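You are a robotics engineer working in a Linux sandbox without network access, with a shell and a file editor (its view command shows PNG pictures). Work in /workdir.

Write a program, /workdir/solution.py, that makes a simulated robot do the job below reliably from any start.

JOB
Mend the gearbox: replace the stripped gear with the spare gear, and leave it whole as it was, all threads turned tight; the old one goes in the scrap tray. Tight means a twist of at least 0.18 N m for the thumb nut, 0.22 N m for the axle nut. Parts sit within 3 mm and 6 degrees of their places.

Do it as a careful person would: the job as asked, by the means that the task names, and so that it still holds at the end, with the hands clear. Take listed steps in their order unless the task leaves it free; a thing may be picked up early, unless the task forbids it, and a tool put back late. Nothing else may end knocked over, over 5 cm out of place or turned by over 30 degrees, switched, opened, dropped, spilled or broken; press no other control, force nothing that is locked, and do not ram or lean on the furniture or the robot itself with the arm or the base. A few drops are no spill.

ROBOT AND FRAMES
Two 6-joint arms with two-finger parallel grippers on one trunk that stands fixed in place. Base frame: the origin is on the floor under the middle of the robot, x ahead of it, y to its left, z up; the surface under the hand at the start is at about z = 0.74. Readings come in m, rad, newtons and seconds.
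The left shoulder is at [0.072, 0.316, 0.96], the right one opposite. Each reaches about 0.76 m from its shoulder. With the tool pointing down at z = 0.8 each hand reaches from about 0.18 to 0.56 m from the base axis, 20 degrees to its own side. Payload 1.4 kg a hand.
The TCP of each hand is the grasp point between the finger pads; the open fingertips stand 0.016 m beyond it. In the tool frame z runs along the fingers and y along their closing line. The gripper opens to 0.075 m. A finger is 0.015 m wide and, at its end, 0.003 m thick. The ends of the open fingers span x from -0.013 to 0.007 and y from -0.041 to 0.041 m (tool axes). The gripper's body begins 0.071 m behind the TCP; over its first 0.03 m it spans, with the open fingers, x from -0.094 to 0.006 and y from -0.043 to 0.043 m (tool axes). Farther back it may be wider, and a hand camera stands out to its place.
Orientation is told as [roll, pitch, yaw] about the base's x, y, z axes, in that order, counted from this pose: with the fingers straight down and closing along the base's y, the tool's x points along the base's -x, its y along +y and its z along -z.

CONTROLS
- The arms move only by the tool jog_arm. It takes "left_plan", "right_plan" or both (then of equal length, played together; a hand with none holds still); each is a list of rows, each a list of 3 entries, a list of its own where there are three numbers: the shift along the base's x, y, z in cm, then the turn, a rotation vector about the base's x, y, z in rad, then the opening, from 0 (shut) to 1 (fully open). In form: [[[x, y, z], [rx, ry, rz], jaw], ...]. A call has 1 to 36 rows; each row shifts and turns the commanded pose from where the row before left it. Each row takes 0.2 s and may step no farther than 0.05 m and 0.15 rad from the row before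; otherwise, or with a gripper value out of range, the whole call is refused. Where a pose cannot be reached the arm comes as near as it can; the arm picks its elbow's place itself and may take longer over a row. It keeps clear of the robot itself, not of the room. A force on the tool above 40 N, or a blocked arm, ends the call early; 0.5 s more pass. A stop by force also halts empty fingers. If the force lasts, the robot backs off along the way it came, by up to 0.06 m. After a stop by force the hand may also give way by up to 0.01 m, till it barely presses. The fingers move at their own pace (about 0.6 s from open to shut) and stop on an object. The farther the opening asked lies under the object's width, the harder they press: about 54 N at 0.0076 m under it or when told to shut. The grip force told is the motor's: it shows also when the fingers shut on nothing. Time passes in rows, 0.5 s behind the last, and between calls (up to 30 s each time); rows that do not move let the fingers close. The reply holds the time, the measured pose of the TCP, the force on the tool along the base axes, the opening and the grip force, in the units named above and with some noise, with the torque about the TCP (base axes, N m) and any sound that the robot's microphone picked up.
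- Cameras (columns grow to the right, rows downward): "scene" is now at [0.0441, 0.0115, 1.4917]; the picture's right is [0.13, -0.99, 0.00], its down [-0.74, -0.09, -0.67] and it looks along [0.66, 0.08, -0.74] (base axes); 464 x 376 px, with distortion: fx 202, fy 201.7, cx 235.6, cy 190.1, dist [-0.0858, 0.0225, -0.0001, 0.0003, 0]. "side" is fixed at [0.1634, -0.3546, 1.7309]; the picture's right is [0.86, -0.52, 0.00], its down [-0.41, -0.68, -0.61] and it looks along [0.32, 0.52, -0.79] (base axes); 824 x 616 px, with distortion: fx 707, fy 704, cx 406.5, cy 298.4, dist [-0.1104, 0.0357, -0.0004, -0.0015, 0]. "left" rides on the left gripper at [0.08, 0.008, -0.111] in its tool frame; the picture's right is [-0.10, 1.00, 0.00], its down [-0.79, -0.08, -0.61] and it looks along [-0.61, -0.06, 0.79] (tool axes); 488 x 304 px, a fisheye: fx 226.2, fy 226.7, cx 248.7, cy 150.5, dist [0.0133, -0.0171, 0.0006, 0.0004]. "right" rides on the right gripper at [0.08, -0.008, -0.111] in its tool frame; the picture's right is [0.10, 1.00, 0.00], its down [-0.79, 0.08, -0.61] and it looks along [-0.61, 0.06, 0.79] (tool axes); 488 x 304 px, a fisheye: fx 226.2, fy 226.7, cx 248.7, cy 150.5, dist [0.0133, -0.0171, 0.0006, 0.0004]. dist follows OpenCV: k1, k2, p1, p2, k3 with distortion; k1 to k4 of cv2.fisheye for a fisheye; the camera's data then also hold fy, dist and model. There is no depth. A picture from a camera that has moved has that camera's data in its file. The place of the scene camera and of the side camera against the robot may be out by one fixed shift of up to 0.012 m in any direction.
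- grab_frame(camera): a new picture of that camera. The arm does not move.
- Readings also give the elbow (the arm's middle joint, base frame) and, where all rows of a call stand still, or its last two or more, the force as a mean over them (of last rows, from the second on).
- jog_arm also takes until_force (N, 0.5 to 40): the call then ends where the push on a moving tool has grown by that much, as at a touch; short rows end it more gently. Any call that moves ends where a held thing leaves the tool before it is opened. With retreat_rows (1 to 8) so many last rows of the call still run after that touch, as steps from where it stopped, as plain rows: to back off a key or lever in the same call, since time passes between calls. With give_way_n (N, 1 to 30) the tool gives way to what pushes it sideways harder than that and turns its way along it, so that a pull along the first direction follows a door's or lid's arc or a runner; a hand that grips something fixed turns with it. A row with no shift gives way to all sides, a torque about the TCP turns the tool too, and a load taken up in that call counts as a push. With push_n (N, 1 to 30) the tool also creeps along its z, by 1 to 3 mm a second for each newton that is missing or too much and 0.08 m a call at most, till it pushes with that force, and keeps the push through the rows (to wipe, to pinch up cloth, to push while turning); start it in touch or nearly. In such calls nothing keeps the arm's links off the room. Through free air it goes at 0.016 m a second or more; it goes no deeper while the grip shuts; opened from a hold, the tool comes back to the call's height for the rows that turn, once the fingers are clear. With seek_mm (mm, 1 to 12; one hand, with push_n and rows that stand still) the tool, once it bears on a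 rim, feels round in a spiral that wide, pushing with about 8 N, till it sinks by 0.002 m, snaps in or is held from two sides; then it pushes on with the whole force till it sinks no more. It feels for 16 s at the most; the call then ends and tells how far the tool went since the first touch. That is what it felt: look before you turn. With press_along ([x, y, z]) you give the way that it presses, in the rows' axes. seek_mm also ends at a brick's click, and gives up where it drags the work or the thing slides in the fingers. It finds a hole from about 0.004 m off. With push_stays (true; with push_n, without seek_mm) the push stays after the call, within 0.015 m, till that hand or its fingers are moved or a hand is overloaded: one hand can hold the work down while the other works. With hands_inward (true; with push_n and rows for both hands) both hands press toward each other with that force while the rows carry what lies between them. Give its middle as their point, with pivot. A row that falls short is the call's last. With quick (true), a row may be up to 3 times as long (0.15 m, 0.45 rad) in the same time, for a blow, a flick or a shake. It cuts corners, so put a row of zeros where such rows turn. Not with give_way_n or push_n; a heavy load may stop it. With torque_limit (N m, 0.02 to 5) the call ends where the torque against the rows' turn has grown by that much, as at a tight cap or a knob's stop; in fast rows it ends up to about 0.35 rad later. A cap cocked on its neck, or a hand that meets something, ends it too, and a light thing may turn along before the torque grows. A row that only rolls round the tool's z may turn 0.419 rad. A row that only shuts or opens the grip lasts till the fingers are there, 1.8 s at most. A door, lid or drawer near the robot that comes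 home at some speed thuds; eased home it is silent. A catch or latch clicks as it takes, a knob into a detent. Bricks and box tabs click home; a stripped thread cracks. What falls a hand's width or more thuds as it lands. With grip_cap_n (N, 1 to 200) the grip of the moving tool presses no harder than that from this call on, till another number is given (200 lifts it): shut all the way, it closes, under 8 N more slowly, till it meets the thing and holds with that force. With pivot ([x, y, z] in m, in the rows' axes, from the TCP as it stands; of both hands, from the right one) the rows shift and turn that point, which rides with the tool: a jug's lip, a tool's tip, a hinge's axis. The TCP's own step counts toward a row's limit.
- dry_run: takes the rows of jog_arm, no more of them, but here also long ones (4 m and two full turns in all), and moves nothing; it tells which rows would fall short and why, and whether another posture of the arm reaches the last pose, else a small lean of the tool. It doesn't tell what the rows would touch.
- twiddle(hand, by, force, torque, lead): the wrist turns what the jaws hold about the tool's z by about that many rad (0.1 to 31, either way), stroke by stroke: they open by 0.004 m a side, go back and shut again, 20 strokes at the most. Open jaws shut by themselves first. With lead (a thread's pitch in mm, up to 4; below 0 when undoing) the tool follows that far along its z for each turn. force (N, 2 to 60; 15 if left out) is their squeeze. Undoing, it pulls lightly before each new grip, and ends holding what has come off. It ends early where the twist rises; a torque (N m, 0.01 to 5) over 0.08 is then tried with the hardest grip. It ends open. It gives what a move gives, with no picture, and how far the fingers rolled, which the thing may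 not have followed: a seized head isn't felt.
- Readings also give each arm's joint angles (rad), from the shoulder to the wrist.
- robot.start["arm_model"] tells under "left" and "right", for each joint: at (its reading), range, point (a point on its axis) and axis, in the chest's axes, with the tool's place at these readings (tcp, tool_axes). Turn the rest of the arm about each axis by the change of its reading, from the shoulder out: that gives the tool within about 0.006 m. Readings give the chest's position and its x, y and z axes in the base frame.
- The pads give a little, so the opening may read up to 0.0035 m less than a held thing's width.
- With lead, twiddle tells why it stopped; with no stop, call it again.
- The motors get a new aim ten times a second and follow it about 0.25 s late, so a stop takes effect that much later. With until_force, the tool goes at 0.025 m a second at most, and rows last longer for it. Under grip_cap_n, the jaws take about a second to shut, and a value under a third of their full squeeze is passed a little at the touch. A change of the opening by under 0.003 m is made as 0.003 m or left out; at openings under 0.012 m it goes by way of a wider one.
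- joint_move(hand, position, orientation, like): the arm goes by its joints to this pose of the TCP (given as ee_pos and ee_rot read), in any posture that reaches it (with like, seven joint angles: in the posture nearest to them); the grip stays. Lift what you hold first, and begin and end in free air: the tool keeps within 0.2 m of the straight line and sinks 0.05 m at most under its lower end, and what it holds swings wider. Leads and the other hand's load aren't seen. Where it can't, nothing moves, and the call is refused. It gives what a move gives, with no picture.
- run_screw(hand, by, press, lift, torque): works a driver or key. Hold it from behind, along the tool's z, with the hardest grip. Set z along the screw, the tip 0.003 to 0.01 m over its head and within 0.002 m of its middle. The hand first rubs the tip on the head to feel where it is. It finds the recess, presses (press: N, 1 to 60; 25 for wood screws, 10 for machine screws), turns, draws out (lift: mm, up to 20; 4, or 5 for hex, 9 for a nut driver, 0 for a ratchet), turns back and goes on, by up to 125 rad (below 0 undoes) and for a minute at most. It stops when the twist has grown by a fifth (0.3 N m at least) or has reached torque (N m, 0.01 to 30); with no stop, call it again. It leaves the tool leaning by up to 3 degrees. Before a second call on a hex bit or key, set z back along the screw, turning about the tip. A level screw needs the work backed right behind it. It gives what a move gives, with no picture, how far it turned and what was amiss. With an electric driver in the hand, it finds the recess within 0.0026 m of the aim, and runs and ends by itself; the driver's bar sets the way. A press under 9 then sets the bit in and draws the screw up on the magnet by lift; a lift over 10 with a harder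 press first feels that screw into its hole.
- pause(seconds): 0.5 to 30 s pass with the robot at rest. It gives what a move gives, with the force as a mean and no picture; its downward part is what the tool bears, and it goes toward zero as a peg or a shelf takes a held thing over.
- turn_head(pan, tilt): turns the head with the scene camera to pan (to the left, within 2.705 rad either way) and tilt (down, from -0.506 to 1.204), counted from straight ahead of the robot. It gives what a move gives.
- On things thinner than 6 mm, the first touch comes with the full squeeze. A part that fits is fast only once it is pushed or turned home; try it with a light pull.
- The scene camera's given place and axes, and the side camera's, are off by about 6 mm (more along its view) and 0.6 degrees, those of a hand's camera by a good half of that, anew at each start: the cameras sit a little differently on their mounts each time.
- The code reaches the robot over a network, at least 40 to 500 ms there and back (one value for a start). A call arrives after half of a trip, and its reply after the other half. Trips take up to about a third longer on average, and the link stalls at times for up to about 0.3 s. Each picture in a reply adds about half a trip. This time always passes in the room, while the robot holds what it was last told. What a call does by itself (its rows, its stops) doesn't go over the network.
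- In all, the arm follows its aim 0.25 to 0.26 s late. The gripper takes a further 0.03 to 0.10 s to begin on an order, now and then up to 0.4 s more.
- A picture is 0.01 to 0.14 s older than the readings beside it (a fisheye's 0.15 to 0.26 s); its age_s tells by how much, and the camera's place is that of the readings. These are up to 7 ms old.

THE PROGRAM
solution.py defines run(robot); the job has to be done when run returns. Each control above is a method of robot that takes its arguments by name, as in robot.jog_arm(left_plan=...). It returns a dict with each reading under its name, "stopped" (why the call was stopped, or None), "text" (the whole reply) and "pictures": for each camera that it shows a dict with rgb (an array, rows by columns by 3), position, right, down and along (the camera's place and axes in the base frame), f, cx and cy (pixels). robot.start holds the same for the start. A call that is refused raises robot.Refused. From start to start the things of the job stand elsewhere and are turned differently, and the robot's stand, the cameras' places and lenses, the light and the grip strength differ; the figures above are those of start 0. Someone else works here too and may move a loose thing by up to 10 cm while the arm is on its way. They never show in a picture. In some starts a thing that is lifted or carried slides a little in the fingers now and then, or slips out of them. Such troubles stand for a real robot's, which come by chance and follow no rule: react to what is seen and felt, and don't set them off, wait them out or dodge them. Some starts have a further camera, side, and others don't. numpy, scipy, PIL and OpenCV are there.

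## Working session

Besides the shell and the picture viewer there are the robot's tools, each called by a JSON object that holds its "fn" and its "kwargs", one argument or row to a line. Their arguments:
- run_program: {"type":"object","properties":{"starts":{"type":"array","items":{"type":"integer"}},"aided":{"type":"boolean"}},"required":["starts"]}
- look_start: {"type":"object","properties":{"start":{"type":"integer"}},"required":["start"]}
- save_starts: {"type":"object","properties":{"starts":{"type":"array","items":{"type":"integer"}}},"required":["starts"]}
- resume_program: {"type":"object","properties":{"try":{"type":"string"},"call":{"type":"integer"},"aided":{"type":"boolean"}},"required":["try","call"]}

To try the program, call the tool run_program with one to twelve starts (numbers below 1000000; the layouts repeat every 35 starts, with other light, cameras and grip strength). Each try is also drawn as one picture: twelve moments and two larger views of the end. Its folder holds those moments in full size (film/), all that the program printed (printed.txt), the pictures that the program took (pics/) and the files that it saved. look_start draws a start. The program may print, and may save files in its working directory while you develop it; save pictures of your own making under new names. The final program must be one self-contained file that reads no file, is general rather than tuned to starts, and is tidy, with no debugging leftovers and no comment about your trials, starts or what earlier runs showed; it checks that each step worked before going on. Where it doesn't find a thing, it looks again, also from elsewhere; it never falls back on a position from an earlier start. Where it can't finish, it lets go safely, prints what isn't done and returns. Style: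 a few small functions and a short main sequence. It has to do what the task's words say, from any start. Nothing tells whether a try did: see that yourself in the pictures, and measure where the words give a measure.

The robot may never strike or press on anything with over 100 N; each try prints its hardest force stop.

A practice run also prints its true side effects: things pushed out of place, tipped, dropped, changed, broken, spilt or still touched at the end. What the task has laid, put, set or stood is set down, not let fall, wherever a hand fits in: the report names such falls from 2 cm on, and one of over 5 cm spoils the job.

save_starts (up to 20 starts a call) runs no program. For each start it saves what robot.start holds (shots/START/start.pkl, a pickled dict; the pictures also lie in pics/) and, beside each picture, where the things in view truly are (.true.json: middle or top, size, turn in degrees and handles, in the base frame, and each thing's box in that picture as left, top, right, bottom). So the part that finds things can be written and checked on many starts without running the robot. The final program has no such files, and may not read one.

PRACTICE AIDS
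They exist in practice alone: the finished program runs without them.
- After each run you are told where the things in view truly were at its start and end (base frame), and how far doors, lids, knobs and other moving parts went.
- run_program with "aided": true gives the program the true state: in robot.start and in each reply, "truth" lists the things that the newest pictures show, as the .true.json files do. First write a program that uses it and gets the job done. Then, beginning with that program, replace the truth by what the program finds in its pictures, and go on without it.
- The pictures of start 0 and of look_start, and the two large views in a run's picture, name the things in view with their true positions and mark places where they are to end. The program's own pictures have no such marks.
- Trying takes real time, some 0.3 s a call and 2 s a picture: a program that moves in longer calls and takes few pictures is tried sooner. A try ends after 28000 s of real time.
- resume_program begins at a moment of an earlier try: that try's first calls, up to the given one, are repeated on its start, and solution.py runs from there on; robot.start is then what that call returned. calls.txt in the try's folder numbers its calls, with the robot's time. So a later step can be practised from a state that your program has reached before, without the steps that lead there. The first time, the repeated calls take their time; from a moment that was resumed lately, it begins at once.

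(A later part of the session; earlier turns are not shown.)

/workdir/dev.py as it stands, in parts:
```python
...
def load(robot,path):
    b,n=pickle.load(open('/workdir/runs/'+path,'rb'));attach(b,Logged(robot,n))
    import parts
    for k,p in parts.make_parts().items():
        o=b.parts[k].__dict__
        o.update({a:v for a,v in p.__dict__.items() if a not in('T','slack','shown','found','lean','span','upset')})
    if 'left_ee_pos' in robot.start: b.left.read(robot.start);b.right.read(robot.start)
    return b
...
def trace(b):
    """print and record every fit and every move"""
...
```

```bash
cd /workdir; python3 - <<'E'
import pickle,glob
for r in('111','44','117'):
  log,_=pickle.load(open(f'/workdir/runs/033_start{r}/log.pkl','rb'))
  k=0
  for e in map(pickle.loads,log):
    if e[1]=='dry_run':
        k+=1
        if k<22 or 'meet' in e[3]['text']: print(r,e[0],e[3]['text'][:330].replace('\n',' | '))
  print(r,k,'dry runs')
E
```

```text
111 95 every row is in reach
111 96 every row is in reach
111 104 every row is in reach
111 112 every row is in reach
111 122 every row is in reach
111 142 every row is in reach
111 143 every row is in reach
111 160 every row is in reach
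111 161 every row is in reach
111 435 every row is in reach
111 436 every row is in reach
111 457 every row is in reach
111 862 every row is in reach
111 901 every row is in reach
111 14 dry runs
44 115 every row is in reach
44 116 every row is in reach
44 482 every row is in reach
44 483 every row is in reach
44 492 every row is in reach
44 506 every row is in reach
44 538 every row is in reach
44 973 every row is in reach
44 8 dry runs
117 212 every row is in reach
117 213 every row is in reach
117 430 every row is in reach
117 463 every row is in reach
117 464 right hand would fall short: row 1, 2, 3 (row 1: the arm would meet the other arm; short by 0.061 m and 0.175 rad; no clear posture reaches the last pose from here; it does with the tool turned by [0.471, -0.209, 0.0] rad about the base axes)
117 465 right hand would fall short: row 1, 2, 3 (row 1: the arm would meet the other arm; short by 0.057 m and 0.087 rad; no clear posture reaches the last pose from here; it does with the tool turned by [0.262, -0.454, 0.0] rad about the base axes)
117 466 right hand would fall short: row 1, 2, 3 (row 1: the arm would meet the other arm; short by 0.048 m and 0.017 rad; no clear posture reaches the last pose from here; it does with the tool turned by [0.332, -0.401, 0.0] rad about the base axes)
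117 467 right hand would fall short: row 1, 2, 3 (row 1: the arm would meet the other arm; short by 0.036 m and 0.07 rad; no clear posture reaches the last pose from here; it does with the tool turned by [0.384, -0.349, 0.0] rad about the base axes)
117 468 every row is in reach
117 469 right hand would fall short: row 1, 2, 3 (row 1: the arm would meet the other arm; short by 0.06 m and 0.157 rad; no clear posture reaches the last pose from here; it does with the tool turned by [0.436, -0.279, 0.0] rad about the base axes)
117 470 right hand would fall short: row 1, 2, 3 (row 1: the arm would meet the other arm; short by 0.055 m and 0.052 rad; no clear posture reaches the last pose from here; it does with the tool turned by [0.192, -0.489, 0.0] rad about the base axes)
117 471 right hand would fall short: row 1, 2, 3 (row 1: the arm would meet the other arm; short by 0.046 m and 0.035 rad; no clear posture reaches the last pose from here; it does with the tool turned by [0.279, -0.454, 0.0] rad about the base axes)
117 472 right hand would fall short: row 1, 2, 3 (row 1: the arm would meet the other arm; short by 0.032 m and 0.07 rad; no clear posture reaches the last pose from here; it does with the tool turned by [0.332, -0.401, 0.0] rad about the base axes)
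117 473 right hand would fall short: row 1, 2, 3 (row 1: the arm would meet the other arm; short by 0.058 m and 0.105 rad; no clear posture reaches the last pose from here; it does with the tool turned by [0.314, -0.419, 0.0] rad about the base axes)
117 474 right hand would fall short: row 1, 2, 3 (row 1: the arm would meet the other arm; short by 0.061 m and 0.192 rad; no clear posture reaches the last pose from here; it does with the tool turned by [0.506, -0.157, 0.0] rad about the base axes)
117 475 right hand would fall short: row 1, 2, 3 (row 1: the arm would meet the other arm; short by 0.051 m and 0.0 rad; no clear posture reaches the last pose from here; it does with the tool turned by [0.384, -0.367, 0.0] rad about the base axes)
117 476 right hand would fall short: row 1, 2, 3 (row 1: the arm would meet the other arm; short by 0.039 m and 0.07 rad; no clear posture reaches the last pose from here; it does with the tool turned by [0.436, -0.297, 0.0] rad about the base axes)
117 477 every row is in reach
117 478 right hand would fall short: row 1, 2, 3 (row 1: the arm would meet the other arm; short by 0.06 m and 0.14 rad; no clear posture reaches the last pose from here; it does with the tool turned by [0.401, -0.332, 0.0] rad about the base axes)
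117 479 right hand would fall short: row 1, 2, 3 (row 1: the arm would meet the other arm; short by 0.054 m and 0.035 rad; no clear posture reaches the last pose from here; it does with the tool turned by [0.14, -0.506, 0.0] rad about the base axes)
117 480 right hand would fall short: row 1, 2, 3 (row 1: the arm would meet the other arm; short by 0.064 m and 0.244 rad; no clear posture reaches the last pose from here; it does with the tool turned by [0.349, -0.384, 0.0] rad about the base axes)
117 481 right hand would fall short: row 1, 2, 3 (row 1: the arm would meet the other arm; short by 0.043 m and 0.035 rad; no clear posture reaches the last pose from here; it does with the tool turned by [0.489, -0.192, 0.0] rad about the base axes)
117 482 right hand would fall short: row 1, 2, 3 (row 1: the arm would meet the other arm; short by 0.028 m and 0.07 rad; no clear posture reaches the last pose from here; it does with the tool turned by [0.506, -0.105, 0.0] rad about the base axes)
117 483 right hand would fall short: row 1, 2, 3 (row 1: the arm would meet the other arm; short by 0.058 m and 0.122 rad; no clear posture reaches the last pose from here; it does with the tool turned by [0.367, -0.384, 0.0] rad about the base axes)
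117 484 right hand would fall short: row 1, 2, 3 (row 1: the arm would meet the other arm; short by 0.063 m and 0.227 rad; no clear posture reaches the last pose from here; it does with the tool turned by [0.297, -0.436, 0.0] rad about the base axes)
117 485 right hand would fall short: row 1, 2, 3 (row 1: the arm would meet the other arm; short by 0.052 m and 0.017 rad; no clear posture reaches the last pose from here)
117 486 right hand would fall short: row 1, 2, 3 (row 1: the arm would meet the other arm; short by 0.042 m and 0.052 rad; no clear posture reaches the last pose from here; it does with the tool turned by [0.471, -0.244, 0.0] rad about the base axes)
117 487 right hand would fall short: row 1, 2, 3 (row 1: the arm would meet the other arm; short by 0.025 m and 0.07 rad; no clear posture reaches the last pose from here; it does with the tool turned by [0.489, -0.175, 0.0] rad about the base axes)
117 489 right hand would fall short: row 1, 2, 3 (row 1: the arm would meet the other arm; short by 0.058 m and 0.122 rad; no clear posture reaches the last pose from here; it does with the tool turned by [0.367, -0.384, 0.0] rad about the base axes)
117 490 right hand would fall short: row 1, 2, 3 (row 1: the arm would meet the other arm; short by 0.063 m and 0.227 rad; no clear posture reaches the last pose from here; it does with the tool turned by [0.297, -0.436, 0.0] rad about the base axes)
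117 491 right hand would fall short: row 1, 2, 3 (row 1: the arm would meet the other arm; short by 0.052 m and 0.017 rad; no clear posture reaches the last pose from here)
117 492 right hand would fall short: row 1, 2, 3 (row 1: the arm would meet the other arm; short by 0.042 m and 0.052 rad; no clear posture reaches the last pose from here; it does with the tool turned by [0.454, -0.244, 0.0] rad about the base axes)
117 494 right hand would fall short: row 1, 2, 3 (row 1: the arm would meet the other arm; short by 0.055 m and 0.157 rad; no clear posture reaches the last pose from here; it does with the tool turned by [0.471, -0.227, 0.0] rad about the base axes)
117 495 right hand would fall short: row 1, 2, 3 (row 1: the arm would meet the other arm; short by 0.045 m and 0.052 rad; no clear posture reaches the last pose from here; it does with the tool turned by [0.506, -0.157, 0.0] rad about the base axes)
117 496 right hand would fall short: row 1, 2, 3 (row 1: the arm would meet the other arm; short by 0.033 m and 0.017 rad; no clear posture reaches the last pose from here; it does with the tool turned by [0.314, -0.419, 0.0] rad about the base axes)
117 497 right hand would fall short: row 1, 2, 3 (row 1: the arm would meet the other arm; short by 0.021 m and 0.035 rad; no clear posture reaches the last pose from here; it does with the tool turned by [0.192, -0.192, 0.0] rad about the base axes)
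117 498 right hand would fall short: row 1, 2, 3 (row 1: the arm would meet the other arm; short by 0.048 m and 0.07 rad; no clear posture reaches the last pose from here; it does with the tool turned by [0.297, -0.436, 0.0] rad about the base axes)
117 499 right hand would fall short: row 1, 2, 3 (row 1: the arm would meet the other arm; short by 0.057 m and 0.192 rad; no clear posture reaches the last pose from here; it does with the tool turned by [0.489, -0.175, 0.0] rad about the base axes)
117 500 right hand would fall short: row 1, 2, 3 (row 1: the arm would meet the other arm; short by 0.036 m and 0.0 rad; no clear posture reaches the last pose from here; it does with the tool turned by [0.367, -0.384, 0.0] rad about the base axes)
117 501 right hand would fall short: row 1, 2, 3 (row 1: the arm would meet the other arm; short by 0.022 m and 0.035 rad; no clear posture reaches the last pose from here; it does with the tool turned by [0.419, -0.314, 0.0] rad about the base axes)
117 502 right hand would fall short: row 1, 2, 3 (row 1: the arm would meet the other arm; short by 0.049 m and 0.087 rad; no clear posture reaches the last pose from here; it does with the tool turned by [0.349, -0.384, 0.0] rad about the base axes)
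117 503 right hand would fall short: row 1, 2, 3 (row 1: the arm would meet the other arm; short by 0.058 m and 0.209 rad; no clear posture reaches the last pose from here; it does with the tool turned by [0.506, -0.105, 0.0] rad about the base axes)
117 504 right hand would fall short: row 1, 2, 3 (row 1: the arm would meet the other arm; short by 0.039 m and 0.017 rad; no clear posture reaches the last pose from here; it does with the tool turned by [0.401, -0.332, 0.0] rad about the base axes)
117 505 right hand would fall short: row 1, 2, 3 (row 1: the arm would meet the other arm; short by 0.025 m and 0.035 rad; no clear posture reaches the last pose from here; it does with the tool turned by [0.454, -0.262, 0.0] rad about the base axes)
117 507 right hand would fall short: row 1, 2, 3 (row 1: the arm would meet the other arm; short by 0.049 m and 0.087 rad; no clear posture reaches the last pose from here; it does with the tool turned by [0.349, -0.401, 0.0] rad about the base axes)
117 508 right hand would fall short: row 1, 2, 3 (row 1: the arm would meet the other arm; short by 0.058 m and 0.209 rad; no clear posture reaches the last pose from here; it does with the tool turned by [0.506, -0.122, 0.0] rad about the base axes)
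117 509 right hand would fall short: row 1, 2, 3 (row 1: the arm would meet the other arm; short by 0.037 m and 0.017 rad; no clear posture reaches the last pose from here; it does with the tool turned by [0.401, -0.332, 0.0] rad about the base axes)
117 510 right hand would fall short: row 1, 2, 3 (row 1: the arm would meet the other arm; short by 0.025 m and 0.035 rad; no clear posture reaches the last pose from here; it does with the tool turned by [0.454, -0.262, 0.0] rad about the base axes)
117 511 right hand would fall short: row 1, 2, 3 (row 1: the arm would meet the other arm; short by 0.051 m and 0.122 rad; no clear posture reaches the last pose from here; it does with the tool turned by [0.401, -0.349, 0.0] rad about the base axes)
117 512 right hand would fall short: row 1, 2, 3 (row 1: the arm would meet the other arm; short by 0.059 m and 0.244 rad; no clear posture reaches the last pose from here; it does with the tool turned by [0.524, -0.035, 0.0] rad about the base axes)
117 513 right hand would fall short: row 1, 2, 3 (row 1: the arm would meet the other arm; short by 0.04 m and 0.017 rad; no clear posture reaches the last pose from here; it does with the tool turned by [0.454, -0.279, 0.0] rad about the base axes)
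117 514 right hand would fall short: row 1, 2, 3 (row 1: the arm would meet the other arm; short by 0.028 m and 0.035 rad; no clear posture reaches the last pose from here; it does with the tool turned by [0.489, -0.209, 0.0] rad about the base axes)
117 515 right hand would fall short: row 1, 2, 3 (row 1: the arm would meet the other arm; short by 0.015 m and 0.035 rad; no clear posture reaches the last pose from here; it does with the tool turned by [0.14, -0.227, 0.0] rad about the base axes)
117 517 right hand would fall short: row 1, 2, 3 (row 1: the arm would meet the other arm; short by 0.068 m and 0.209 rad; no clear posture reaches the last pose from here)
117 518 right hand would fall short: row 1, 2, 3 (row 1: the arm would meet the other arm; short by 0.066 m and 0.087 rad; no clear posture reaches the last pose from here)
117 519 right hand would fall short: row 1, 2, 3 (row 1: the arm would meet the other arm; short by 0.058 m and 0.017 rad; no clear posture reaches the last pose from here; it does with the tool turned by [0.349, -0.401, 0.0] rad about the base axes)
117 520 right hand would fall short: row 1, 2, 3 (row 1: the arm would meet the other arm; short by 0.046 m and 0.087 rad; no clear posture reaches the last pose from here; it does with the tool turned by [0.401, -0.332, 0.0] rad about the base axes)
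117 522 right hand would fall short: row 1, 2, 3 (row 1: the arm would meet the other arm; short by 0.068 m and 0.175 rad; no clear posture reaches the last pose from here)
117 523 right hand would fall short: row 1, 2, 3 (row 1: the arm would meet the other arm; short by 0.064 m and 0.07 rad; no clear posture reaches the last pose from here)
117 524 right hand would fall short: row 1, 2, 3 (row 1: the arm would meet the other arm; short by 0.057 m and 0.017 rad; no clear posture reaches the last pose from here; it does with the tool turned by [0.297, -0.436, 0.0] rad about the base axes)
117 525 right hand would fall short: row 1, 2, 3 (row 1: the arm would meet the other arm; short by 0.044 m and 0.087 rad; no clear posture reaches the last pose from here; it does with the tool turned by [0.349, -0.384, 0.0] rad about the base axes)
117 526 right hand would fall short: row 1, 2, 3 (row 1: the arm would meet the other arm; short by 0.067 m and 0.122 rad; no clear posture reaches the last pose from here; it does with the tool turned by [0.332, -0.401, 0.0] rad about the base axes)
117 527 right hand would fall short: row 1, 2, 3 (row 1: the arm would meet the other arm; short by 0.071 m and 0.244 rad; no clear posture reaches the last pose from here)
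117 528 right hand would fall short: row 1, 2, 3 (row 1: the arm would meet the other arm; short by 0.061 m and 0.0 rad; no clear posture reaches the last pose from here; it does with the tool turned by [0.384, -0.349, 0.0] rad about the base axes)
117 529 right hand would fall short: row 1, 2, 3 (row 1: the arm would meet the other arm; short by 0.049 m and 0.07 rad; no clear posture reaches the last pose from here; it does with the tool turned by [0.436, -0.279, 0.0] rad about the base axes)
< truncated lines 90-111 >
...: row 1, 2, 3 (row 1: the arm would meet the other arm; short by 0.037 m and 0.035 rad; no clear posture reaches the last pose from here; it does with the tool turned by [0.262, -0.454, 0.0] rad about the base axes)
117 556 right hand would fall short: row 1, 2, 3 (row 1: the arm would meet the other arm; short by 0.022 m and 0.052 rad; no clear posture reaches the last pose from here; it does with the tool turned by [0.524, -0.07, 0.0] rad about the base axes)
117 557 right hand would fall short: row 1, 2, 3 (row 1: the arm would meet the other arm; short by 0.05 m and 0.087 rad; no clear posture reaches the last pose from here; it does with the tool turned by [0.297, -0.436, 0.0] rad about the base axes)
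117 558 right hand would fall short: row 1, 2, 3 (row 1: the arm would meet the other arm; short by 0.053 m and 0.175 rad; no clear posture reaches the last pose from here; it does with the tool turned by [0.227, -0.471, 0.0] rad about the base axes)
117 559 right hand would fall short: row 1, 2, 3 (row 1: the arm would meet the other arm; short by 0.041 m and 0.0 rad; no clear posture reaches the last pose from here; it does with the tool turned by [-0.017, -0.524, 0.0] rad about the base axes)
117 560 right hand would fall short: row 1, 2, 3 (row 1: the arm would meet the other arm; short by 0.029 m and 0.052 rad; no clear posture reaches the last pose from here; it does with the tool turned by [0.419, -0.314, 0.0] rad about the base axes)
117 562 right hand would fall short: row 1, 2, 3 (row 1: the arm would meet the other arm; short by 0.051 m and 0.122 rad; no clear posture reaches the last pose from here; it does with the tool turned by [0.401, -0.349, 0.0] rad about the base axes)
117 563 right hand would fall short: row 1, 2, 3 (row 1: the arm would meet the other arm; short by 0.056 m and 0.227 rad; no clear posture reaches the last pose from here; it does with the tool turned by [0.332, -0.401, 0.0] rad about the base axes)
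117 564 right hand would fall short: row 1, 2, 3 (row 1: the arm would meet the other arm; short by 0.046 m and 0.035 rad; no clear posture reaches the last pose from here; it does with the tool turned by [0.122, -0.506, 0.0] rad about the base axes)
117 565 right hand would fall short: row 1, 2, 3 (row 1: the arm would meet the other arm; short by 0.035 m and 0.035 rad; no clear posture reaches the last pose from here; it does with the tool turned by [0.192, -0.489, 0.0] rad about the base axes)
117 566 right hand would fall short: row 1, 2, 3 (row 1: the arm would meet the other arm; short by 0.018 m and 0.052 rad; no clear posture reaches the last pose from here; it does with the tool turned by [0.14, -0.227, 0.0] rad about the base axes)
117 567 right hand would fall short: row 1, 2, 3 (row 1: the arm would meet the other arm; short by 0.05 m and 0.105 rad; no clear posture reaches the last pose from here; it does with the tool turned by [0.349, -0.384, 0.0] rad about the base axes)
117 568 right hand would fall short: row 1, 2, 3 (row 1: the arm would meet the other arm; short by 0.055 m and 0.209 rad; no clear posture reaches the last pose from here; it does with the tool turned by [0.279, -0.436, 0.0] rad about the base axes)
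117 569 right hand would fall short: row 1, 2, 3 (row 1: the arm would meet the other arm; short by 0.044 m and 0.017 rad; no clear posture reaches the last pose from here; it does with the tool turned by [0.052, -0.524, 0.0] rad about the base axes)
117 570 right hand would fall short: row 1, 2, 3 (row 1: the arm would meet the other arm; short by 0.032 m and 0.052 rad; no clear posture reaches the last pose from here; it does with the tool turned by [0.14, -0.506, 0.0] rad about the base axes)
117 572 right hand would fall short: row 1, 2, 3 (row 1: the arm would meet the other arm; short by 0.05 m and 0.105 rad; no clear posture reaches the last pose from here; it does with the tool turned by [0.349, -0.401, 0.0] rad about the base axes)
117 573 right hand would fall short: row 1, 2, 3 (row 1: the arm would meet the other arm; short by 0.053 m and 0.192 rad; no clear posture reaches the last pose from here; it does with the tool turned by [0.279, -0.436, 0.0] rad about the base axes)
117 574 right hand would fall short: row 1, 2, 3 (row 1: the arm would meet the other arm; short by 0.043 m and 0.017 rad; no clear posture reaches the last pose from here; it does with the tool turned by [0.052, -0.524, 0.0] rad about the base axes)
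117 575 right hand would fall short: row 1, 2, 3 (row 1: the arm would meet the other arm; short by 0.032 m and 0.052 rad; no clear posture reaches the last pose from here; it does with the tool turned by [0.122, -0.506, 0.0] rad about the base axes)
117 576 right hand would fall short: row 1, 2, 3 (row 1: the arm would meet the other arm; short by 0.051 m and 0.122 rad; no clear posture reaches the last pose from here; it does with the tool turned by [0.401, -0.349, 0.0] rad about the base axes)
117 577 right hand would fall short: row 1, 2, 3 (row 1: the arm would meet the other arm; short by 0.046 m and 0.035 rad; no clear posture reaches the last pose from here; it does with the tool turned by [0.122, -0.506, 0.0] rad about the base axes)
117 578 right hand would fall short: row 1, 2, 3 (row 1: the arm would meet the other arm; short by 0.056 m and 0.227 rad; no clear posture reaches the last pose from here; it does with the tool turned by [0.332, -0.401, 0.0] rad about the base axes)
117 579 right hand would fall short: row 1, 2, 3 (row 1: the arm would meet the other arm; short by 0.035 m and 0.035 rad; no clear posture reaches the last pose from here; it does with the tool turned by [0.192, -0.489, 0.0] rad about the base axes)
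117 580 right hand would fall short: row 1, 2, 3 (row 1: the arm would meet the other arm; short by 0.018 m and 0.052 rad; no clear posture reaches the last pose from here; it does with the tool turned by [0.14, -0.227, 0.0] rad about the base axes)
117 582 right hand would fall short: row 1, 2, 3 (row 1: the arm would meet the other arm; short by 0.064 m and 0.175 rad; no clear posture reaches the last pose from here; it does with the tool turned by [0.471, -0.209, 0.0] rad about the base axes)
117 583 right hand would fall short: row 1, 2, 3 (row 1: the arm would meet the other arm; short by 0.054 m and 0.07 rad; no clear posture reaches the last pose from here; it does with the tool turned by [0.262, -0.454, 0.0] rad about the base axes)
117 584 right hand would fall short: row 1, 2, 3 (row 1: the arm would meet the other arm; short by 0.044 m and 0.017 rad; no clear posture reaches the last pose from here; it does with the tool turned by [0.332, -0.401, 0.0] rad about the base axes)
117 585 right hand would fall short: row 1, 2, 3 (row 1: the arm would meet the other arm; short by 0.031 m and 0.052 rad; no clear posture reaches the last pose from here; it does with the tool turned by [0.384, -0.349, 0.0] rad about the base axes)
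117 586 right hand would fall short: row 1, 2, 3 (row 1: the arm would meet the other arm; short by 0.056 m and 0.105 rad; no clear posture reaches the last pose from here; it does with the tool turned by [0.314, -0.419, 0.0] rad about the base axes)
117 587 right hand would fall short: row 1, 2, 3 (row 1: the arm would meet the other arm; short by 0.066 m and 0.209 rad; no clear posture reaches the last pose from here; it does with the tool turned by [0.506, -0.157, 0.0] rad about the base axes)
117 588 right hand would fall short: row 1, 2, 3 (row 1: the arm would meet the other arm; short by 0.046 m and 0.0 rad; no clear posture reaches the last pose from here; it does with the tool turned by [0.384, -0.367, 0.0] rad about the base axes)
117 589 right hand would fall short: row 1, 2, 3 (row 1: the arm would meet the other arm; short by 0.035 m and 0.052 rad; no clear posture reaches the last pose from here; it does with the tool turned by [0.436, -0.297, 0.0] rad about the base axes)
117 590 right hand would fall short: row 1, 2, 3 (row 1: the arm would meet the other arm; short by 0.059 m and 0.122 rad; no clear posture reaches the last pose from here; it does with the tool turned by [0.367, -0.367, 0.0] rad about the base axes)
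117 591 right hand would fall short: row 1, 2, 3 (row 1: the arm would meet the other arm; short by 0.068 m and 0.244 rad; no clear posture reaches the last pose from here; it does with the tool turned by [0.524, -0.087, 0.0] rad about the base axes)
117 592 right hand would fall short: row 1, 2, 3 (row 1: the arm would meet the other arm; short by 0.049 m and 0.017 rad; no clear posture reaches the last pose from here; it does with the tool turned by [0.419, -0.314, 0.0] rad about the base axes)
117 593 right hand would fall short: row 1, 2, 3 (row 1: the arm would meet the other arm; short by 0.036 m and 0.035 rad; no clear posture reaches the last pose from here; it does with the tool turned by [0.471, -0.244, 0.0] rad about the base axes)
117 595 right hand would fall short: row 1, 2, 3 (row 1: the arm would meet the other arm; short by 0.058 m and 0.105 rad; no clear posture reaches the last pose from here; it does with the tool turned by [0.367, -0.384, 0.0] rad about the base axes)
117 596 right hand would fall short: row 1, 2, 3 (row 1: the arm would meet the other arm; short by 0.067 m and 0.227 rad; no clear posture reaches the last pose from here; it does with the tool turned by [0.524, -0.087, 0.0] rad about the base axes)
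117 597 right hand would fall short: row 1, 2, 3 (row 1: the arm would meet the other arm; short by 0.049 m and 0.017 rad; no clear posture reaches the last pose from here; it does with the tool turned by [0.419, -0.314, 0.0] rad about the base axes)
117 598 right hand would fall short: row 1, 2, 3 (row 1: the arm would meet the other arm; short by 0.036 m and 0.052 rad; no clear posture reaches the last pose from here; it does with the tool turned by [0.454, -0.244, 0.0] rad about the base axes)
117 599 right hand would fall short: row 1, 2, 3 (row 1: the arm would meet the other arm; short by 0.048 m and 0.07 rad; no clear posture reaches the last pose from here)
117 600 right hand would fall short: row 1, 2, 3 (row 1: the arm would meet the other arm; short by 0.052 m and 0.157 rad; no clear posture reaches the last pose from here; it does with the tool turned by [0.157, -0.489, 0.0] rad about the base axes)
117 601 right hand would fall short: row 1, 2, 3 (row 1: the arm would meet the other arm; short by 0.04 m and 0.017 rad; no clear posture reaches the last pose from here)
117 602 right hand would fall short: row 1, 2, 3 (row 1: the arm would meet the other arm; short by 0.025 m and 0.052 rad; no clear posture reaches the last pose from here; it does with the tool turned by [0.0, -0.524, 0.0] rad about the base axes)
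117 604 right hand would fall short: row 1, 2, 3 (row 1: the arm would meet the other arm; short by 0.052 m and 0.14 rad; no clear posture reaches the last pose from here; it does with the tool turned by [0.105, -0.506, 0.0] rad about the base axes)
117 605 right hand would fall short: row 1, 2, 3 (row 1: the arm would meet the other arm; short by 0.047 m and 0.052 rad; no clear posture reaches the last pose from here; it does with the tool turned by [0.175, -0.489, 0.0] rad about the base axes)
117 606 right hand would fall short: row 1, 2, 3 (row 1: the arm would meet the other arm; short by 0.037 m and 0.035 rad; no clear posture reaches the last pose from here)
117 607 right hand would fall short: row 1, 2, 3 (row 1: the arm would meet the other arm; short by 0.023 m and 0.052 rad; no clear posture reaches the last pose from here; it does with the tool turned by [0.314, -0.419, 0.0] rad about the base axes)
117 608 right hand would fall short: row 1, 2, 3 (row 1: the arm would meet the other arm; short by 0.049 m and 0.07 rad; no clear posture reaches the last pose from here)
117 609 right hand would fall short: row 1, 2, 3 (row 1: the arm would meet the other arm; short by 0.054 m and 0.192 rad; no clear posture reaches the last pose from here; it does with the tool turned by [0.227, -0.471, 0.0] rad about the base axes)
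117 610 right hand would fall short: row 1, 2, 3 (row 1: the arm would meet the other arm; short by 0.041 m and 0.0 rad; no clear posture reaches the last pose from here)
117 611 right hand would fall short: row 1, 2, 3 (row 1: the arm would meet the other arm; short by 0.03 m and 0.052 rad; no clear posture reaches the last pose from here; it does with the tool turned by [0.07, -0.524, 0.0] rad about the base axes)
117 613 right hand would fall short: row 1, 2, 3 (row 1: the arm would meet the other arm; short by 0.05 m and 0.122 rad; no clear posture reaches the last pose from here)
117 614 right hand would fall short: row 1, 2, 3 (row 1: the arm would meet the other arm; short by 0.044 m and 0.035 rad; no clear posture reaches the last pose from here; it does with the tool turned by [0.122, -0.506, 0.0] rad about the base axes)
117 615 right hand would fall short: row 1, 2, 3 (row 1: the arm would meet the other arm; short by 0.055 m and 0.227 rad; no clear posture reaches the last pose from here; it does with the tool turned by [0.332, -0.401, 0.0] rad about the base axes)
117 616 right hand would fall short: row 1, 2, 3 (row 1: the arm would meet the other arm; short by 0.034 m and 0.035 rad; no clear posture reaches the last pose from here)
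117 617 right hand would fall short: row 1, 2, 3 (row 1: the arm would meet the other arm; short by 0.018 m and 0.052 rad; no clear posture reaches the last pose from here; it does with the tool turned by [0.262, -0.454, 0.0] rad about the base axes)
117 618 right hand would fall short: row 1, 2, 3 (row 1: the arm would meet the other arm; short by 0.049 m and 0.105 rad; no clear posture reaches the last pose from here)
117 619 right hand would fall short: row 1, 2, 3 (row 1: the arm would meet the other arm; short by 0.054 m and 0.209 rad; no clear posture reaches the last pose from here; it does with the tool turned by [0.279, -0.436, 0.0] rad about the base axes)
117 620 right hand would fall short: row 1, 2, 3 (row 1: the arm would meet the other arm; short by 0.042 m and 0.017 rad; no clear posture reaches the last pose from here; it does with the tool turned by [0.052, -0.524, 0.0] rad about the base axes)
117 621 right hand would fall short: row 1, 2, 3 (row 1: the arm would meet the other arm; short by 0.033 m and 0.052 rad; no clear posture reaches the last pose from here; it does with the tool turned by [0.14, -0.506, 0.0] rad about the base axes)
117 622 right hand would fall short: row 1, 2, 3 (row 1: the arm would meet the other arm; short by 0.014 m and 0.052 rad; no clear posture reaches the last pose from here; it does with the tool turned by [0.489, -0.192, 0.0] rad about the base axes)
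117 168 dry runs
```

```bash
cd /workdir; grep -n -E "^checkpoint" runs/033_start103/trace.txt | tr '\n' ';'; echo; awk '/>> put_on wheel/,/checkpoint put_on wheel/' runs/033_start103/trace.txt | grep -E "hold|height_on|nudge|move" | sed -e 's/array(//g; s/  */ /g; s/\[ /[/g' | cut -c1-200 | tail -62
```

```text
36:checkpoint survey  37;81:checkpoint put_aside axle nut 115;102:checkpoint put_aside spacer 132;124:checkpoint put_aside wheel 148;174:checkpoint put_aside near thumb nut 212;266:checkpoint put_aside far thumb nut 356;288:checkpoint put_aside bridge 374;311:checkpoint put_aside output gear 391;365:checkpoint scrap stripped gear 434;429:checkpoint put_on spare gear 481;481:checkpoint put_on output gear 519;561:checkpoint put_on bridge 575;678:checkpoint put_on far thumb nut 744;742:checkpoint put_on near thumb nut 824;842:checkpoint put_on wheel 903;877:checkpoint put_on spacer 926;968:checkpoint put_on axle nut 1040;
840 t2010 nudge [-0.6 -0.9] off [0.1 0.7 59.5 4.1 -3.1 -4. ]
841 t2012 nudge [-0.1 -0.7] off [-0. 0.7 59.3 4.1 -2.5 -4. ]
842 t2014 move l off [2. 0.7 46.6 4.1 -6.2 1.1] miss [1.8 0.5 1.3] F [0.6 0. 0.2] w 37.2 
843 t2016 move l off [2.6 0.4 33.7 2.7 -7.9 0.1] miss [2.3 0.3 1.1] F [-0.1 -0.6 -0.8] w 37.2 
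844 t2019 move l off [3. 0.7 29.8 3.7 -7.1 0.4] miss [2.8 0.6 10.1] F [1.9 -1.1 10.6] w 37.2 
845 t2021 move l off [0.7 0.4 37.4 4.4 2.2 -0.3] miss [0.8 0.2 -0.4] F [0.2 0.8 -3.4] w 37.2 
846 t2022 move l off [2.8 0.3 35.9 3.9 -7. 0.1] miss [2.6 0.1 2.1] F [3.4 -0.7 -1.4] w 37.2 
 hold wheel 473/0.84 [-0.5 -0.1 40.3] [-10.3 1. ] off [2.8 -0.2 35.6 5.8 -5.4 0.4] 0 [([459., 299., 888.]), -90.0, 0)]
848 t2025 nudge [-2.8 0.2] off [-0.3 0.2 34.6 7.3 6.5 -0. ]
849 t2027 move l off [2.2 1.5 29.4 5.8 -3.7 3. ] miss [2.1 1.2 8.9] F [1.2 0.1 8.9] w 37.2 
850 t2029 move l off [-1.8 0.4 36. 1. 5.7 2.9] miss [-1.6 0.4 -1.5] F [0.2 -0.5 -3.7] w 37.2 
851 t2030 move l off [0. -0.1 33. 2.4 -0.7 103.6] miss [-0. -0.2 -0.4] F [-4.4 1.3 -1.8] w 37.2 
 hold wheel 474/0.83 [-0.5 -0.1 40.3] [-10.1 0.8] off [0.4 -1.8 33.3 0.7 -1.3 101. ] 6 [([457., 298., 887.]), -84.0, 1)]
853 t2033 nudge [-0.4 1.8] off [-0.4 -1.5 33.7 4.2 2. 99.3]
854 t2035 nudge [0.4 1.5] off [0.2 -1.4 33.6 4.1 -1.2 99.5]
855 t2037 move l off [2.3 -0.8 30.1 -0.1 -7.7 102.9] miss [2. -0.8 10.5] F [0.7 -1. 9. ] w 37.2 
856 t2039 move l off [-1.2 0. 35.7 1.7 3.7 104.5] miss [-1. -0.1 -2.4] F [0.2 0.1 -4.8] w 37.2 
857 t2041 move l off [2.8 -0.1 34.3 1.5 -9.3 -106.9] miss [2.4 -0.2 0.3] F [3.2 -0.1 -1.2] w 37.2 
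 hold wheel 473/0.84 [-0.5 -0.1 40.3] [-10.3 1. ] off [2. -0.3 34. 0.3 -10.6 -103. ] -6 [([458., 299., 886.]), -96.0, 1)]
859 t2044 nudge [-2. 0.3] off [0.6 -0.6 33. -0.7 -4.9 -103.3]
860 t2045 nudge [-0.6 0.6] off [-1.2 0.4 32.8 3.5 1.7 -103.3]
861 t2047 move l off [0.3 0.2 26.6 2.4 -2.7 -105.6] miss [0.2 0.1 7.8] F [0.7 0.7 6.3] w 37.2 
862 t2049 move l off [-0.4 0.3 34.8 2.5 1.4 -104.1] miss [-0.4 0.2 0.2] F [-0.2 -0.3 -3.5] w 37.2 
863 t2051 move l off [0.1 -1. 29.2 1.5 2.2 0.6] miss [0.2 -0.1 -1.4] F [-3.6 1.3 -3.9] w 37.2 
 hold wheel 474/0.84 [-0.5 -0.1 40.3] [-9.9 1.5] off [0.9 0.3 29.5 3.7 2.9 -1.9] 0 [([457., 300., 883.]), -90.0, 0)]
865 t2053 nudge [-0.9 -1.2] off [-1. 0.1 29.4 3.3 10. -2.7]
866 t2055 nudge [1. -1.] off [0.2 -0.1 29.5 0.8 5.9 -1.3]
867 t2057 move l off [0.9 0.9 27.4 6.3 2.5 3.6] miss [1. 1.6 11.9] F [1. -1.4 10.8] w 37.2 
868 t2059 move l off [0.3 -0.3 34.7 -1.1 3.6 1.9] miss [0.4 0.7 -0.7] F [0.9 0. -3.5] w 37.2 
869 t2061 move l off [2.4 1.3 32. 0.6 -5.2 1.9] miss [2.2 0.4 0.6] F [3.6 -0.2 -0.7] w 37.2 
 hold wheel 473/0.84 [-0.5 -0.1 40.3] [-10. 1.5] off [1.8 -0.6 31.5 -2.2 -4.2 1.5] 0 [([458., 299., 884.]), -90.0, 1)]
871 t2063 nudge [-1.8 1.5] off [-1.3 -0.5 30.4 2.1 6.4 0.6]
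872 t2064 nudge [1.3 1.4] off [-0.1 -0.1 30.3 3.6 2.4 0.7]
873 t2067 move l off [0.3 0.2 26.9 0.5 0.6 1. ] miss [0.4 -0.7 10.7] F [1.5 -1.3 10.8] w 37.2 
874 t2069 move l off [-0.8 0.1 32.7 2.3 4.8 -3.7] miss [-0.6 -0.9 -2.3] F [0.1 0.1 -3.4] w 37.2 
875 t2070 move l off [2.3 -1.3 29.8 0.9 -3.3 -0. ] miss [1.3 -1.4 -1.1] F [-1. 0.3 0.4] w 37.2 
 hold wheel 473/0.83 [-0.5 -0.1 40.3] [-9.4 1. ] off [3.2 0.4 30.5 1.3 -5.4 1.2] 0 [([459., 300., 884.]), -90.0, 1)]
877 t2073 nudge [-2.3 -0.4] off [2.2 0.3 31. -0.8 -2.7 1.6]
878 t2074 nudge [-1.3 -0.3] off [-0.3 1.2 31. 2.5 6.2 2.9]
879 t2077 move l off [1.3 0.2 27.8 1.4 2.5 1.4] miss [0.5 0.2 10.8] F [2.6 -0.9 11.8] w 37.2 
880 t2078 move l off [-0.6 0.3 34. 3.3 5.2 -0.6] miss [-1.3 0.1 -1.8] F [-0.2 0.4 -3.4] w 37.2 
881 t2080 move l off [0.9 -0.2 32.2 1.4 -3.2 -0.9] miss [1.7 -0.3 0.4] F [4.7 -0.3 -1.7] w 37.2 
 hold wheel 473/0.83 [-0.5 -0.1 40.3] [-9.6 1.6] off [0.4 0.4 31.2 4.6 -0.5 0.3] 0 [([457., 300., 884.]), -90.0, 0)]
883 t2082 nudge [-1.3 -0.4] off [-1.6 0.4 30. 3.9 7.5 0.5]
884 t2084 nudge [0.7 -0.4] off [-0.3 1. 29.9 4.6 3. 2.2]
885 t2086 move l off [0.6 0.7 26.6 4.1 -6.6 1.2] miss [1.2 0.5 10.7] F [1.7 0.6 12.1] w 37.2 
886 t2088 move l off [-2. 0.7 33. 4.4 3. 1.1] miss [-1. 0.5 -1.6] F [-0.6 0.6 -3.8] w 37.2 
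887 t2090 move l off [-1.2 0.2 30.2 5.2 6. 260.7] miss [-0.9 0. -0.4] F [-3.6 -1.4 -1.9] w 37.2 
 hold wheel 473/0.82 [-0.5 -0.1 40.3] [-9.9 1.5] off [0.5 -1.8 31.2 2.4 0.7 256. ] 15 [([457., 297., 884.]), -75.0, 0)]
889 t2093 nudge [-0.5 1.8] off [-0.6 -1.6 31.8 7.3 4.1 252.5]
890 t2094 nudge [0.6 1.6] off [0.5 -1.1 31.9 14.6 -0.6 250.1]
891 t2096 move l off [1.8 0.4 28.5 8.7 -6.4 256.4] miss [1.6 0.1 10.6] F [2.2 -2.1 10.7] w 37.2 
892 t2098 move l off [-1.9 -0.7 34.7 3.2 5. 257.2] miss [-1.7 -0.8 -1.8] F [-0.1 0. -3.9] w 37.2 
893 t2101 move l off [2.4 0.5 33.5 1.4 -9.3 -257.4] miss [2. 0.5 1. ] F [3.9 -0.9 -1.7] w 37.2 
 hold wheel 473/0.84 [-0.5 -0.1 40.3] [-10.2 1.2] off [0.4 1. 32.6 -2.2 -4.9 -254.8] -15 [([457., 300., 886.]), -105.0, 0)]
895 t2103 nudge [-0.4 -1. ] off [-0.3 -0.5 31.7 -3.3 -1.8 -256. ]
896 t2105 nudge [0.3 0.5] off [-0.3 -0.1 31.8 1. -1.2 -257.7]
897 t2107 move l off [0.7 -0.2 18.9 -0.5 -2.3 -259.8] miss [0.6 -0.2 1.1] F [0.3 -0.6 -0.8] w 37.2 
898 t2110 move l off [0.7 -0.5 6.2 -1.3 -3. -260.4] miss [0.6 -0.4 1.3] F [0.7 -0.7 -0.1] w 37.2 
899 t2112 move l off [0.7 -0.1 -0.3 -0.2 -2.3 -258.7] miss [0.6 -0.1 3.7] F [-0.2 0.4 6.1] w 37.2 
902 t2116 move l tcp [-0.3 0.8 164.4] yaw -105 miss [-1.1 -0.2 -0.2] F [0.1 0.4 -2.1] w 55.2 
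<< height_on_pin 0.0006836984356408671 cpu 1.2
```

```bash
cd /workdir; cat > tmp/sect.sh <<'E'
#!/bin/bash
# sect.sh run 'step part' [grep pattern] [width]
awk "/>> $2/,/checkpoint $2/" runs/$1*/trace.txt | grep -E "${3:-.}" | sed -e 's/array(//g; s/np.float64//g; s/  */ /g; s/\[ /[/g; s/stops so far: [0-9]*//' | cut -c1-${4:-190}
E
chmod +x tmp/sect.sh; for r in 103 117; do tmp/sect.sh 033_start$r 'put_aside output gear' 'hold|free_spot|real time'; tmp/sect.sh 033_start$r 'put_on output gear' 'hold|height_on|output gear [0-9]|hover_over|move.* off .*F.*[0-9][0-9]\.[0-9]*\] w'; done
```

```text
<< free_spot [339.8 260.2 740. ] up [0. -0. 100.] yaw -70 
 hold output gear 171/0.73 [-0. 0.1 44.1] [12.8 -10.5] at [342.9 261.7 780.1] -70 [([341., 262., 818.]), -160.0, 1)]
486 t1202 fit l err [6.7 -1.7 0.7 20.3 23.6 35.5] box 0.8 output gear 207/0.06 ([340. , 265.2]), -71) [([281., 270., 779.]), -160.0, 0)]
486 t1202 fit l err [6.9 -1.5 0.8 19.6 24.7 35.4] box 0.8 output gear 207/0.06 ([340. , 265.5]), -70) [([281., 270., 779.]), -160.0, 0)]
486 t1202 fit l err [6. -1.6 0.8 20.1 21.5 35.6] box 0.8 output gear 214/0.55 ([282.2, 269.1]), 5) [([281., 270., 779.]), -160.0, 0)]
486 t1202 fit l err [5.8 -1.7 0.7 20.2 20.9 35.8] box 0.8 output gear 214/0.55 ([282.2, 269.1]), 5) [([281., 270., 779.]), -160.0, 0)]
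491 t1209 fit l err [4.7 -0.6 1.2 18.5 12.9 36. ] box 0.81 output gear 211/0.59 ([282.3, 268.6]), 6) [([281., 270., 779.]), -160.0, 0)]
491 t1209 fit l err [4.8 -0.7 1.2 18.7 13.1 36.4] box 0.81 output gear 211/0.59 ([282.3, 268.5]), 6) [([281., 270., 779.]), -160.0, 0)]
<< hover_over left [282.3 268.5 784. ] yaw -24 lean 0 w 24 True cpu 2.0
498 t1226 fit l err [2.3 -2. 0.4 21.5 16.2 38.9] box 0.72 output gear 211/0.59 hand [-1.2 0.2 42.4] [3.6 -4.8] off [-2.3 -1.1 119.9 5.6 -3.1 2095.6] [([455., 298., 947.]), -45.0, 0)]
 hold output gear 145/0.64 [-0.7 -0.1 42.4] [-26.4 -5.6] off [-2. -1.5 119.9 -12. 28.6 2087.5] 120 [([455., 298., 947.]), -45.0, 0)]
500 t1229 fit l err [1.9 -2. 0.6 20.6 14.5 40.7] box 0.69 output gear 145/0.64 hand [-0.7 -0.1 42.4] [-26.4 -5.6] off [2.4 -0.5 110.6 -12.2 -4.7 2098.5] [([459., 298., 937.]), -45.0, 1)]
 hold output gear 143/0.63 [-0.7 -0.1 42.4] [-27.1 -5.7] off [2.4 -0.5 110.6 -12.5 -3.9 2099.5] 120 [([459., 298., 937.]), -45.0, 1)]
505 t1241 move l off [0.4 0.4 69.5 -3.6 -3.3 2099.2] miss [0.2 0.4 12.6] F [1.4 2. 11.7] w 25.2 
508 t1244 fit l err [2.3 -3.1 1.9 23.8 15.3 38.4] box 0.7 output gear 143/0.63 hand [-0.7 -0.1 42.4] [-27.1 -5.7] off [0.1 -0.7 73.7 6.6 -0.3 2096.3] [([457., 298., 899.]), -48.0, 3)]
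 hold output gear 147/0.66 [-0.6 -0. 42.4] [2.2 -6.3] off [0. -0.8 73.7 25.8 -29.4 2040. ] 117 [([457., 298., 899.]), -48.0, 3)]
<< height_on_pin 0.0010988514456359288 
checkpoint put_on output gear 519
<< free_spot [319.9 280.2 740.1] up [0. 0. 100.] yaw -95 
 hold output gear 160/0.74 [-0.8 -0.3 42.5] [12.8 -7.1] at [323.6 281. 780.8] -94 [([322., 284., 819.]), 176.0, 1)]
734 t1491 fit l err [12.3 -10.5 -0.9 28.4 57.4 -112.4] box None output gear 204/0.64 ([319.1, 281.3]), -95) [([318., 284., 779.]), 175.0, 0)]
734 t1491 fit l err [12.9 -10.5 -0.8 28.5 59.1 -112.6] box None output gear 204/0.64 ([319.3, 281.3]), -95) [([318., 284., 779.]), 175.0, 0)]
<< hover_over left [319.3 281.3 784. ] yaw -5 lean 0 w 24 True 
742 t1510 fit l err [7.9 -11.8 -0.9 29.7 51.1 -114. ] box 0.73 output gear 204/0.64 hand [1.2 0.4 42.9] [0.3 -11.5] off [-1.4 -3.3 118.6 -3.9 -8.8 -0.7] [([456., 298., 945.]), -90.0, 1)]
 hold output gear 142/0.68 [0.3 -0. 42.9] [-12.8 -12.2] off [-0.9 -2.3 118.6 -17. -8.1 -0.5] 0 [([456., 298., 945.]), -90.0, 1)]
744 t1513 fit l err [7.4 -11.7 -0.6 29.5 52.2 -113.1] box 0.71 output gear 142/0.68 hand [0.3 -0. 42.9] [-12.8 -12.2] off [1.1 -1.4 108.3 -7.6 -1.4 1.9] [([459., 298., 935.]), -90.0, 0)]
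 hold output gear 142/0.71 [0.3 0. 42.9] [-14.4 -13.9] off [1.1 -1.4 108.3 -9.3 0.3 2.5] 0 [([459., 298., 935.]), -90.0, 0)]
750 t1524 fit l err [7.6 -12.3 -0.6 30. 53.1 -114.3] box 0.74 output gear 142/0.71 hand [0.3 0. 42.9] [-14.4 -13.9] off [1.3 -1.1 87. -3.7 -1.7 1.8] [([458., 299., 913.]), -90.0, 0)]
 hold output gear 143/0.69 [0.3 -0.2 42.9] [-12. -10.8] off [1.5 -1.1 87. -1.3 -4.8 -0.4] 0 [([458., 299., 913.]), -90.0, 0)]
753 t1531 move l off [2.8 0.8 83.9 1.8 -8.5 4.5] miss [2.5 0.7 11. ] F [1.3 2.4 10.7] w 24.8 
756 t1535 fit l err [6.9 -13.5 -1. 28.9 52.9 -117.2] box 0.74 output gear 143/0.69 hand [0.3 -0.2 42.9] [-12. -10.8] off [1.2 -0.4 88.3 -1.6 -7.2 106.8] [([459., 300., 914.]), -84.0, 0)]
 hold output gear 142/0.70 [0.2 -0. 42.9] [-12.4 -11.9] off [1.1 -0.4 88.3 -2. -6.1 108.7] 6 [([459., 300., 914.]), -84.0, 0)]
761 t1544 fit l err [7.4 -12.5 -0.4 27.8 51.7 -113.6] box 0.72 output gear 142/0.70 hand [0.2 -0. 42.9] [-12.4 -11.9] off [0.5 1.3 87.5 -4.5 1.4 -97. ] [([458., 301., 914.]), -96.0, 0)]
 hold output gear 142/0.71 [0.2 -0.1 42.9] [-11.8 -12.1] off [0.6 1.3 87.5 -3.9 1.5 -97. ] -6 [([458., 301., 914.]), -96.0, 0)]
763 t1549 move l off [2.4 0.4 84.4 -3. -7.1 -99.4] miss [2.1 0.6 10.2] F [1.8 2.1 11.2] w 24.8 
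766 t1552 fit l err [7.1 -13.7 -1.1 26. 54.1 -118.9] box 0.74 output gear 142/0.71 hand [0.2 -0.1 42.9] [-11.8 -12.1] off [1.1 0.2 89.1 -3.5 -2.3 0.4] [([459., 300., 915.]), -90.0, 0)]
 hold output gear 143/0.70 [0.2 -0.1 42.9] [-14.2 -11.3] off [1.1 0.2 89.1 -5.9 -3.1 0.8] 0 [([459., 300., 915.]), -90.0, 0)]
769 t1559 move l off [2.1 0.4 83.5 -2.4 -5.6 1.9] miss [1.9 -0.4 10.1] F [1.7 0.9 10.5] w 24.8 
772 t1562 fit l err [7.4 -12. -0.1 29.2 53.3 -113.6] box 0.74 output gear 143/0.70 hand [0.2 -0.1 42.9] [-14.2 -11.3] off [1.2 0.8 87. -0.3 1.4 6.9] [([459., 301., 913.]), -90.0, 0)]
 hold output gear 142/0.71 [0.2 -0.1 42.9] [-12.6 -10.5] off [1.2 0.8 87. 1.3 0.5 6.7] 0 [([459., 301., 913.]), -90.0, 0)]
<< height_on_pin 0.0015148021526020239 
checkpoint put_on output gear 785
```

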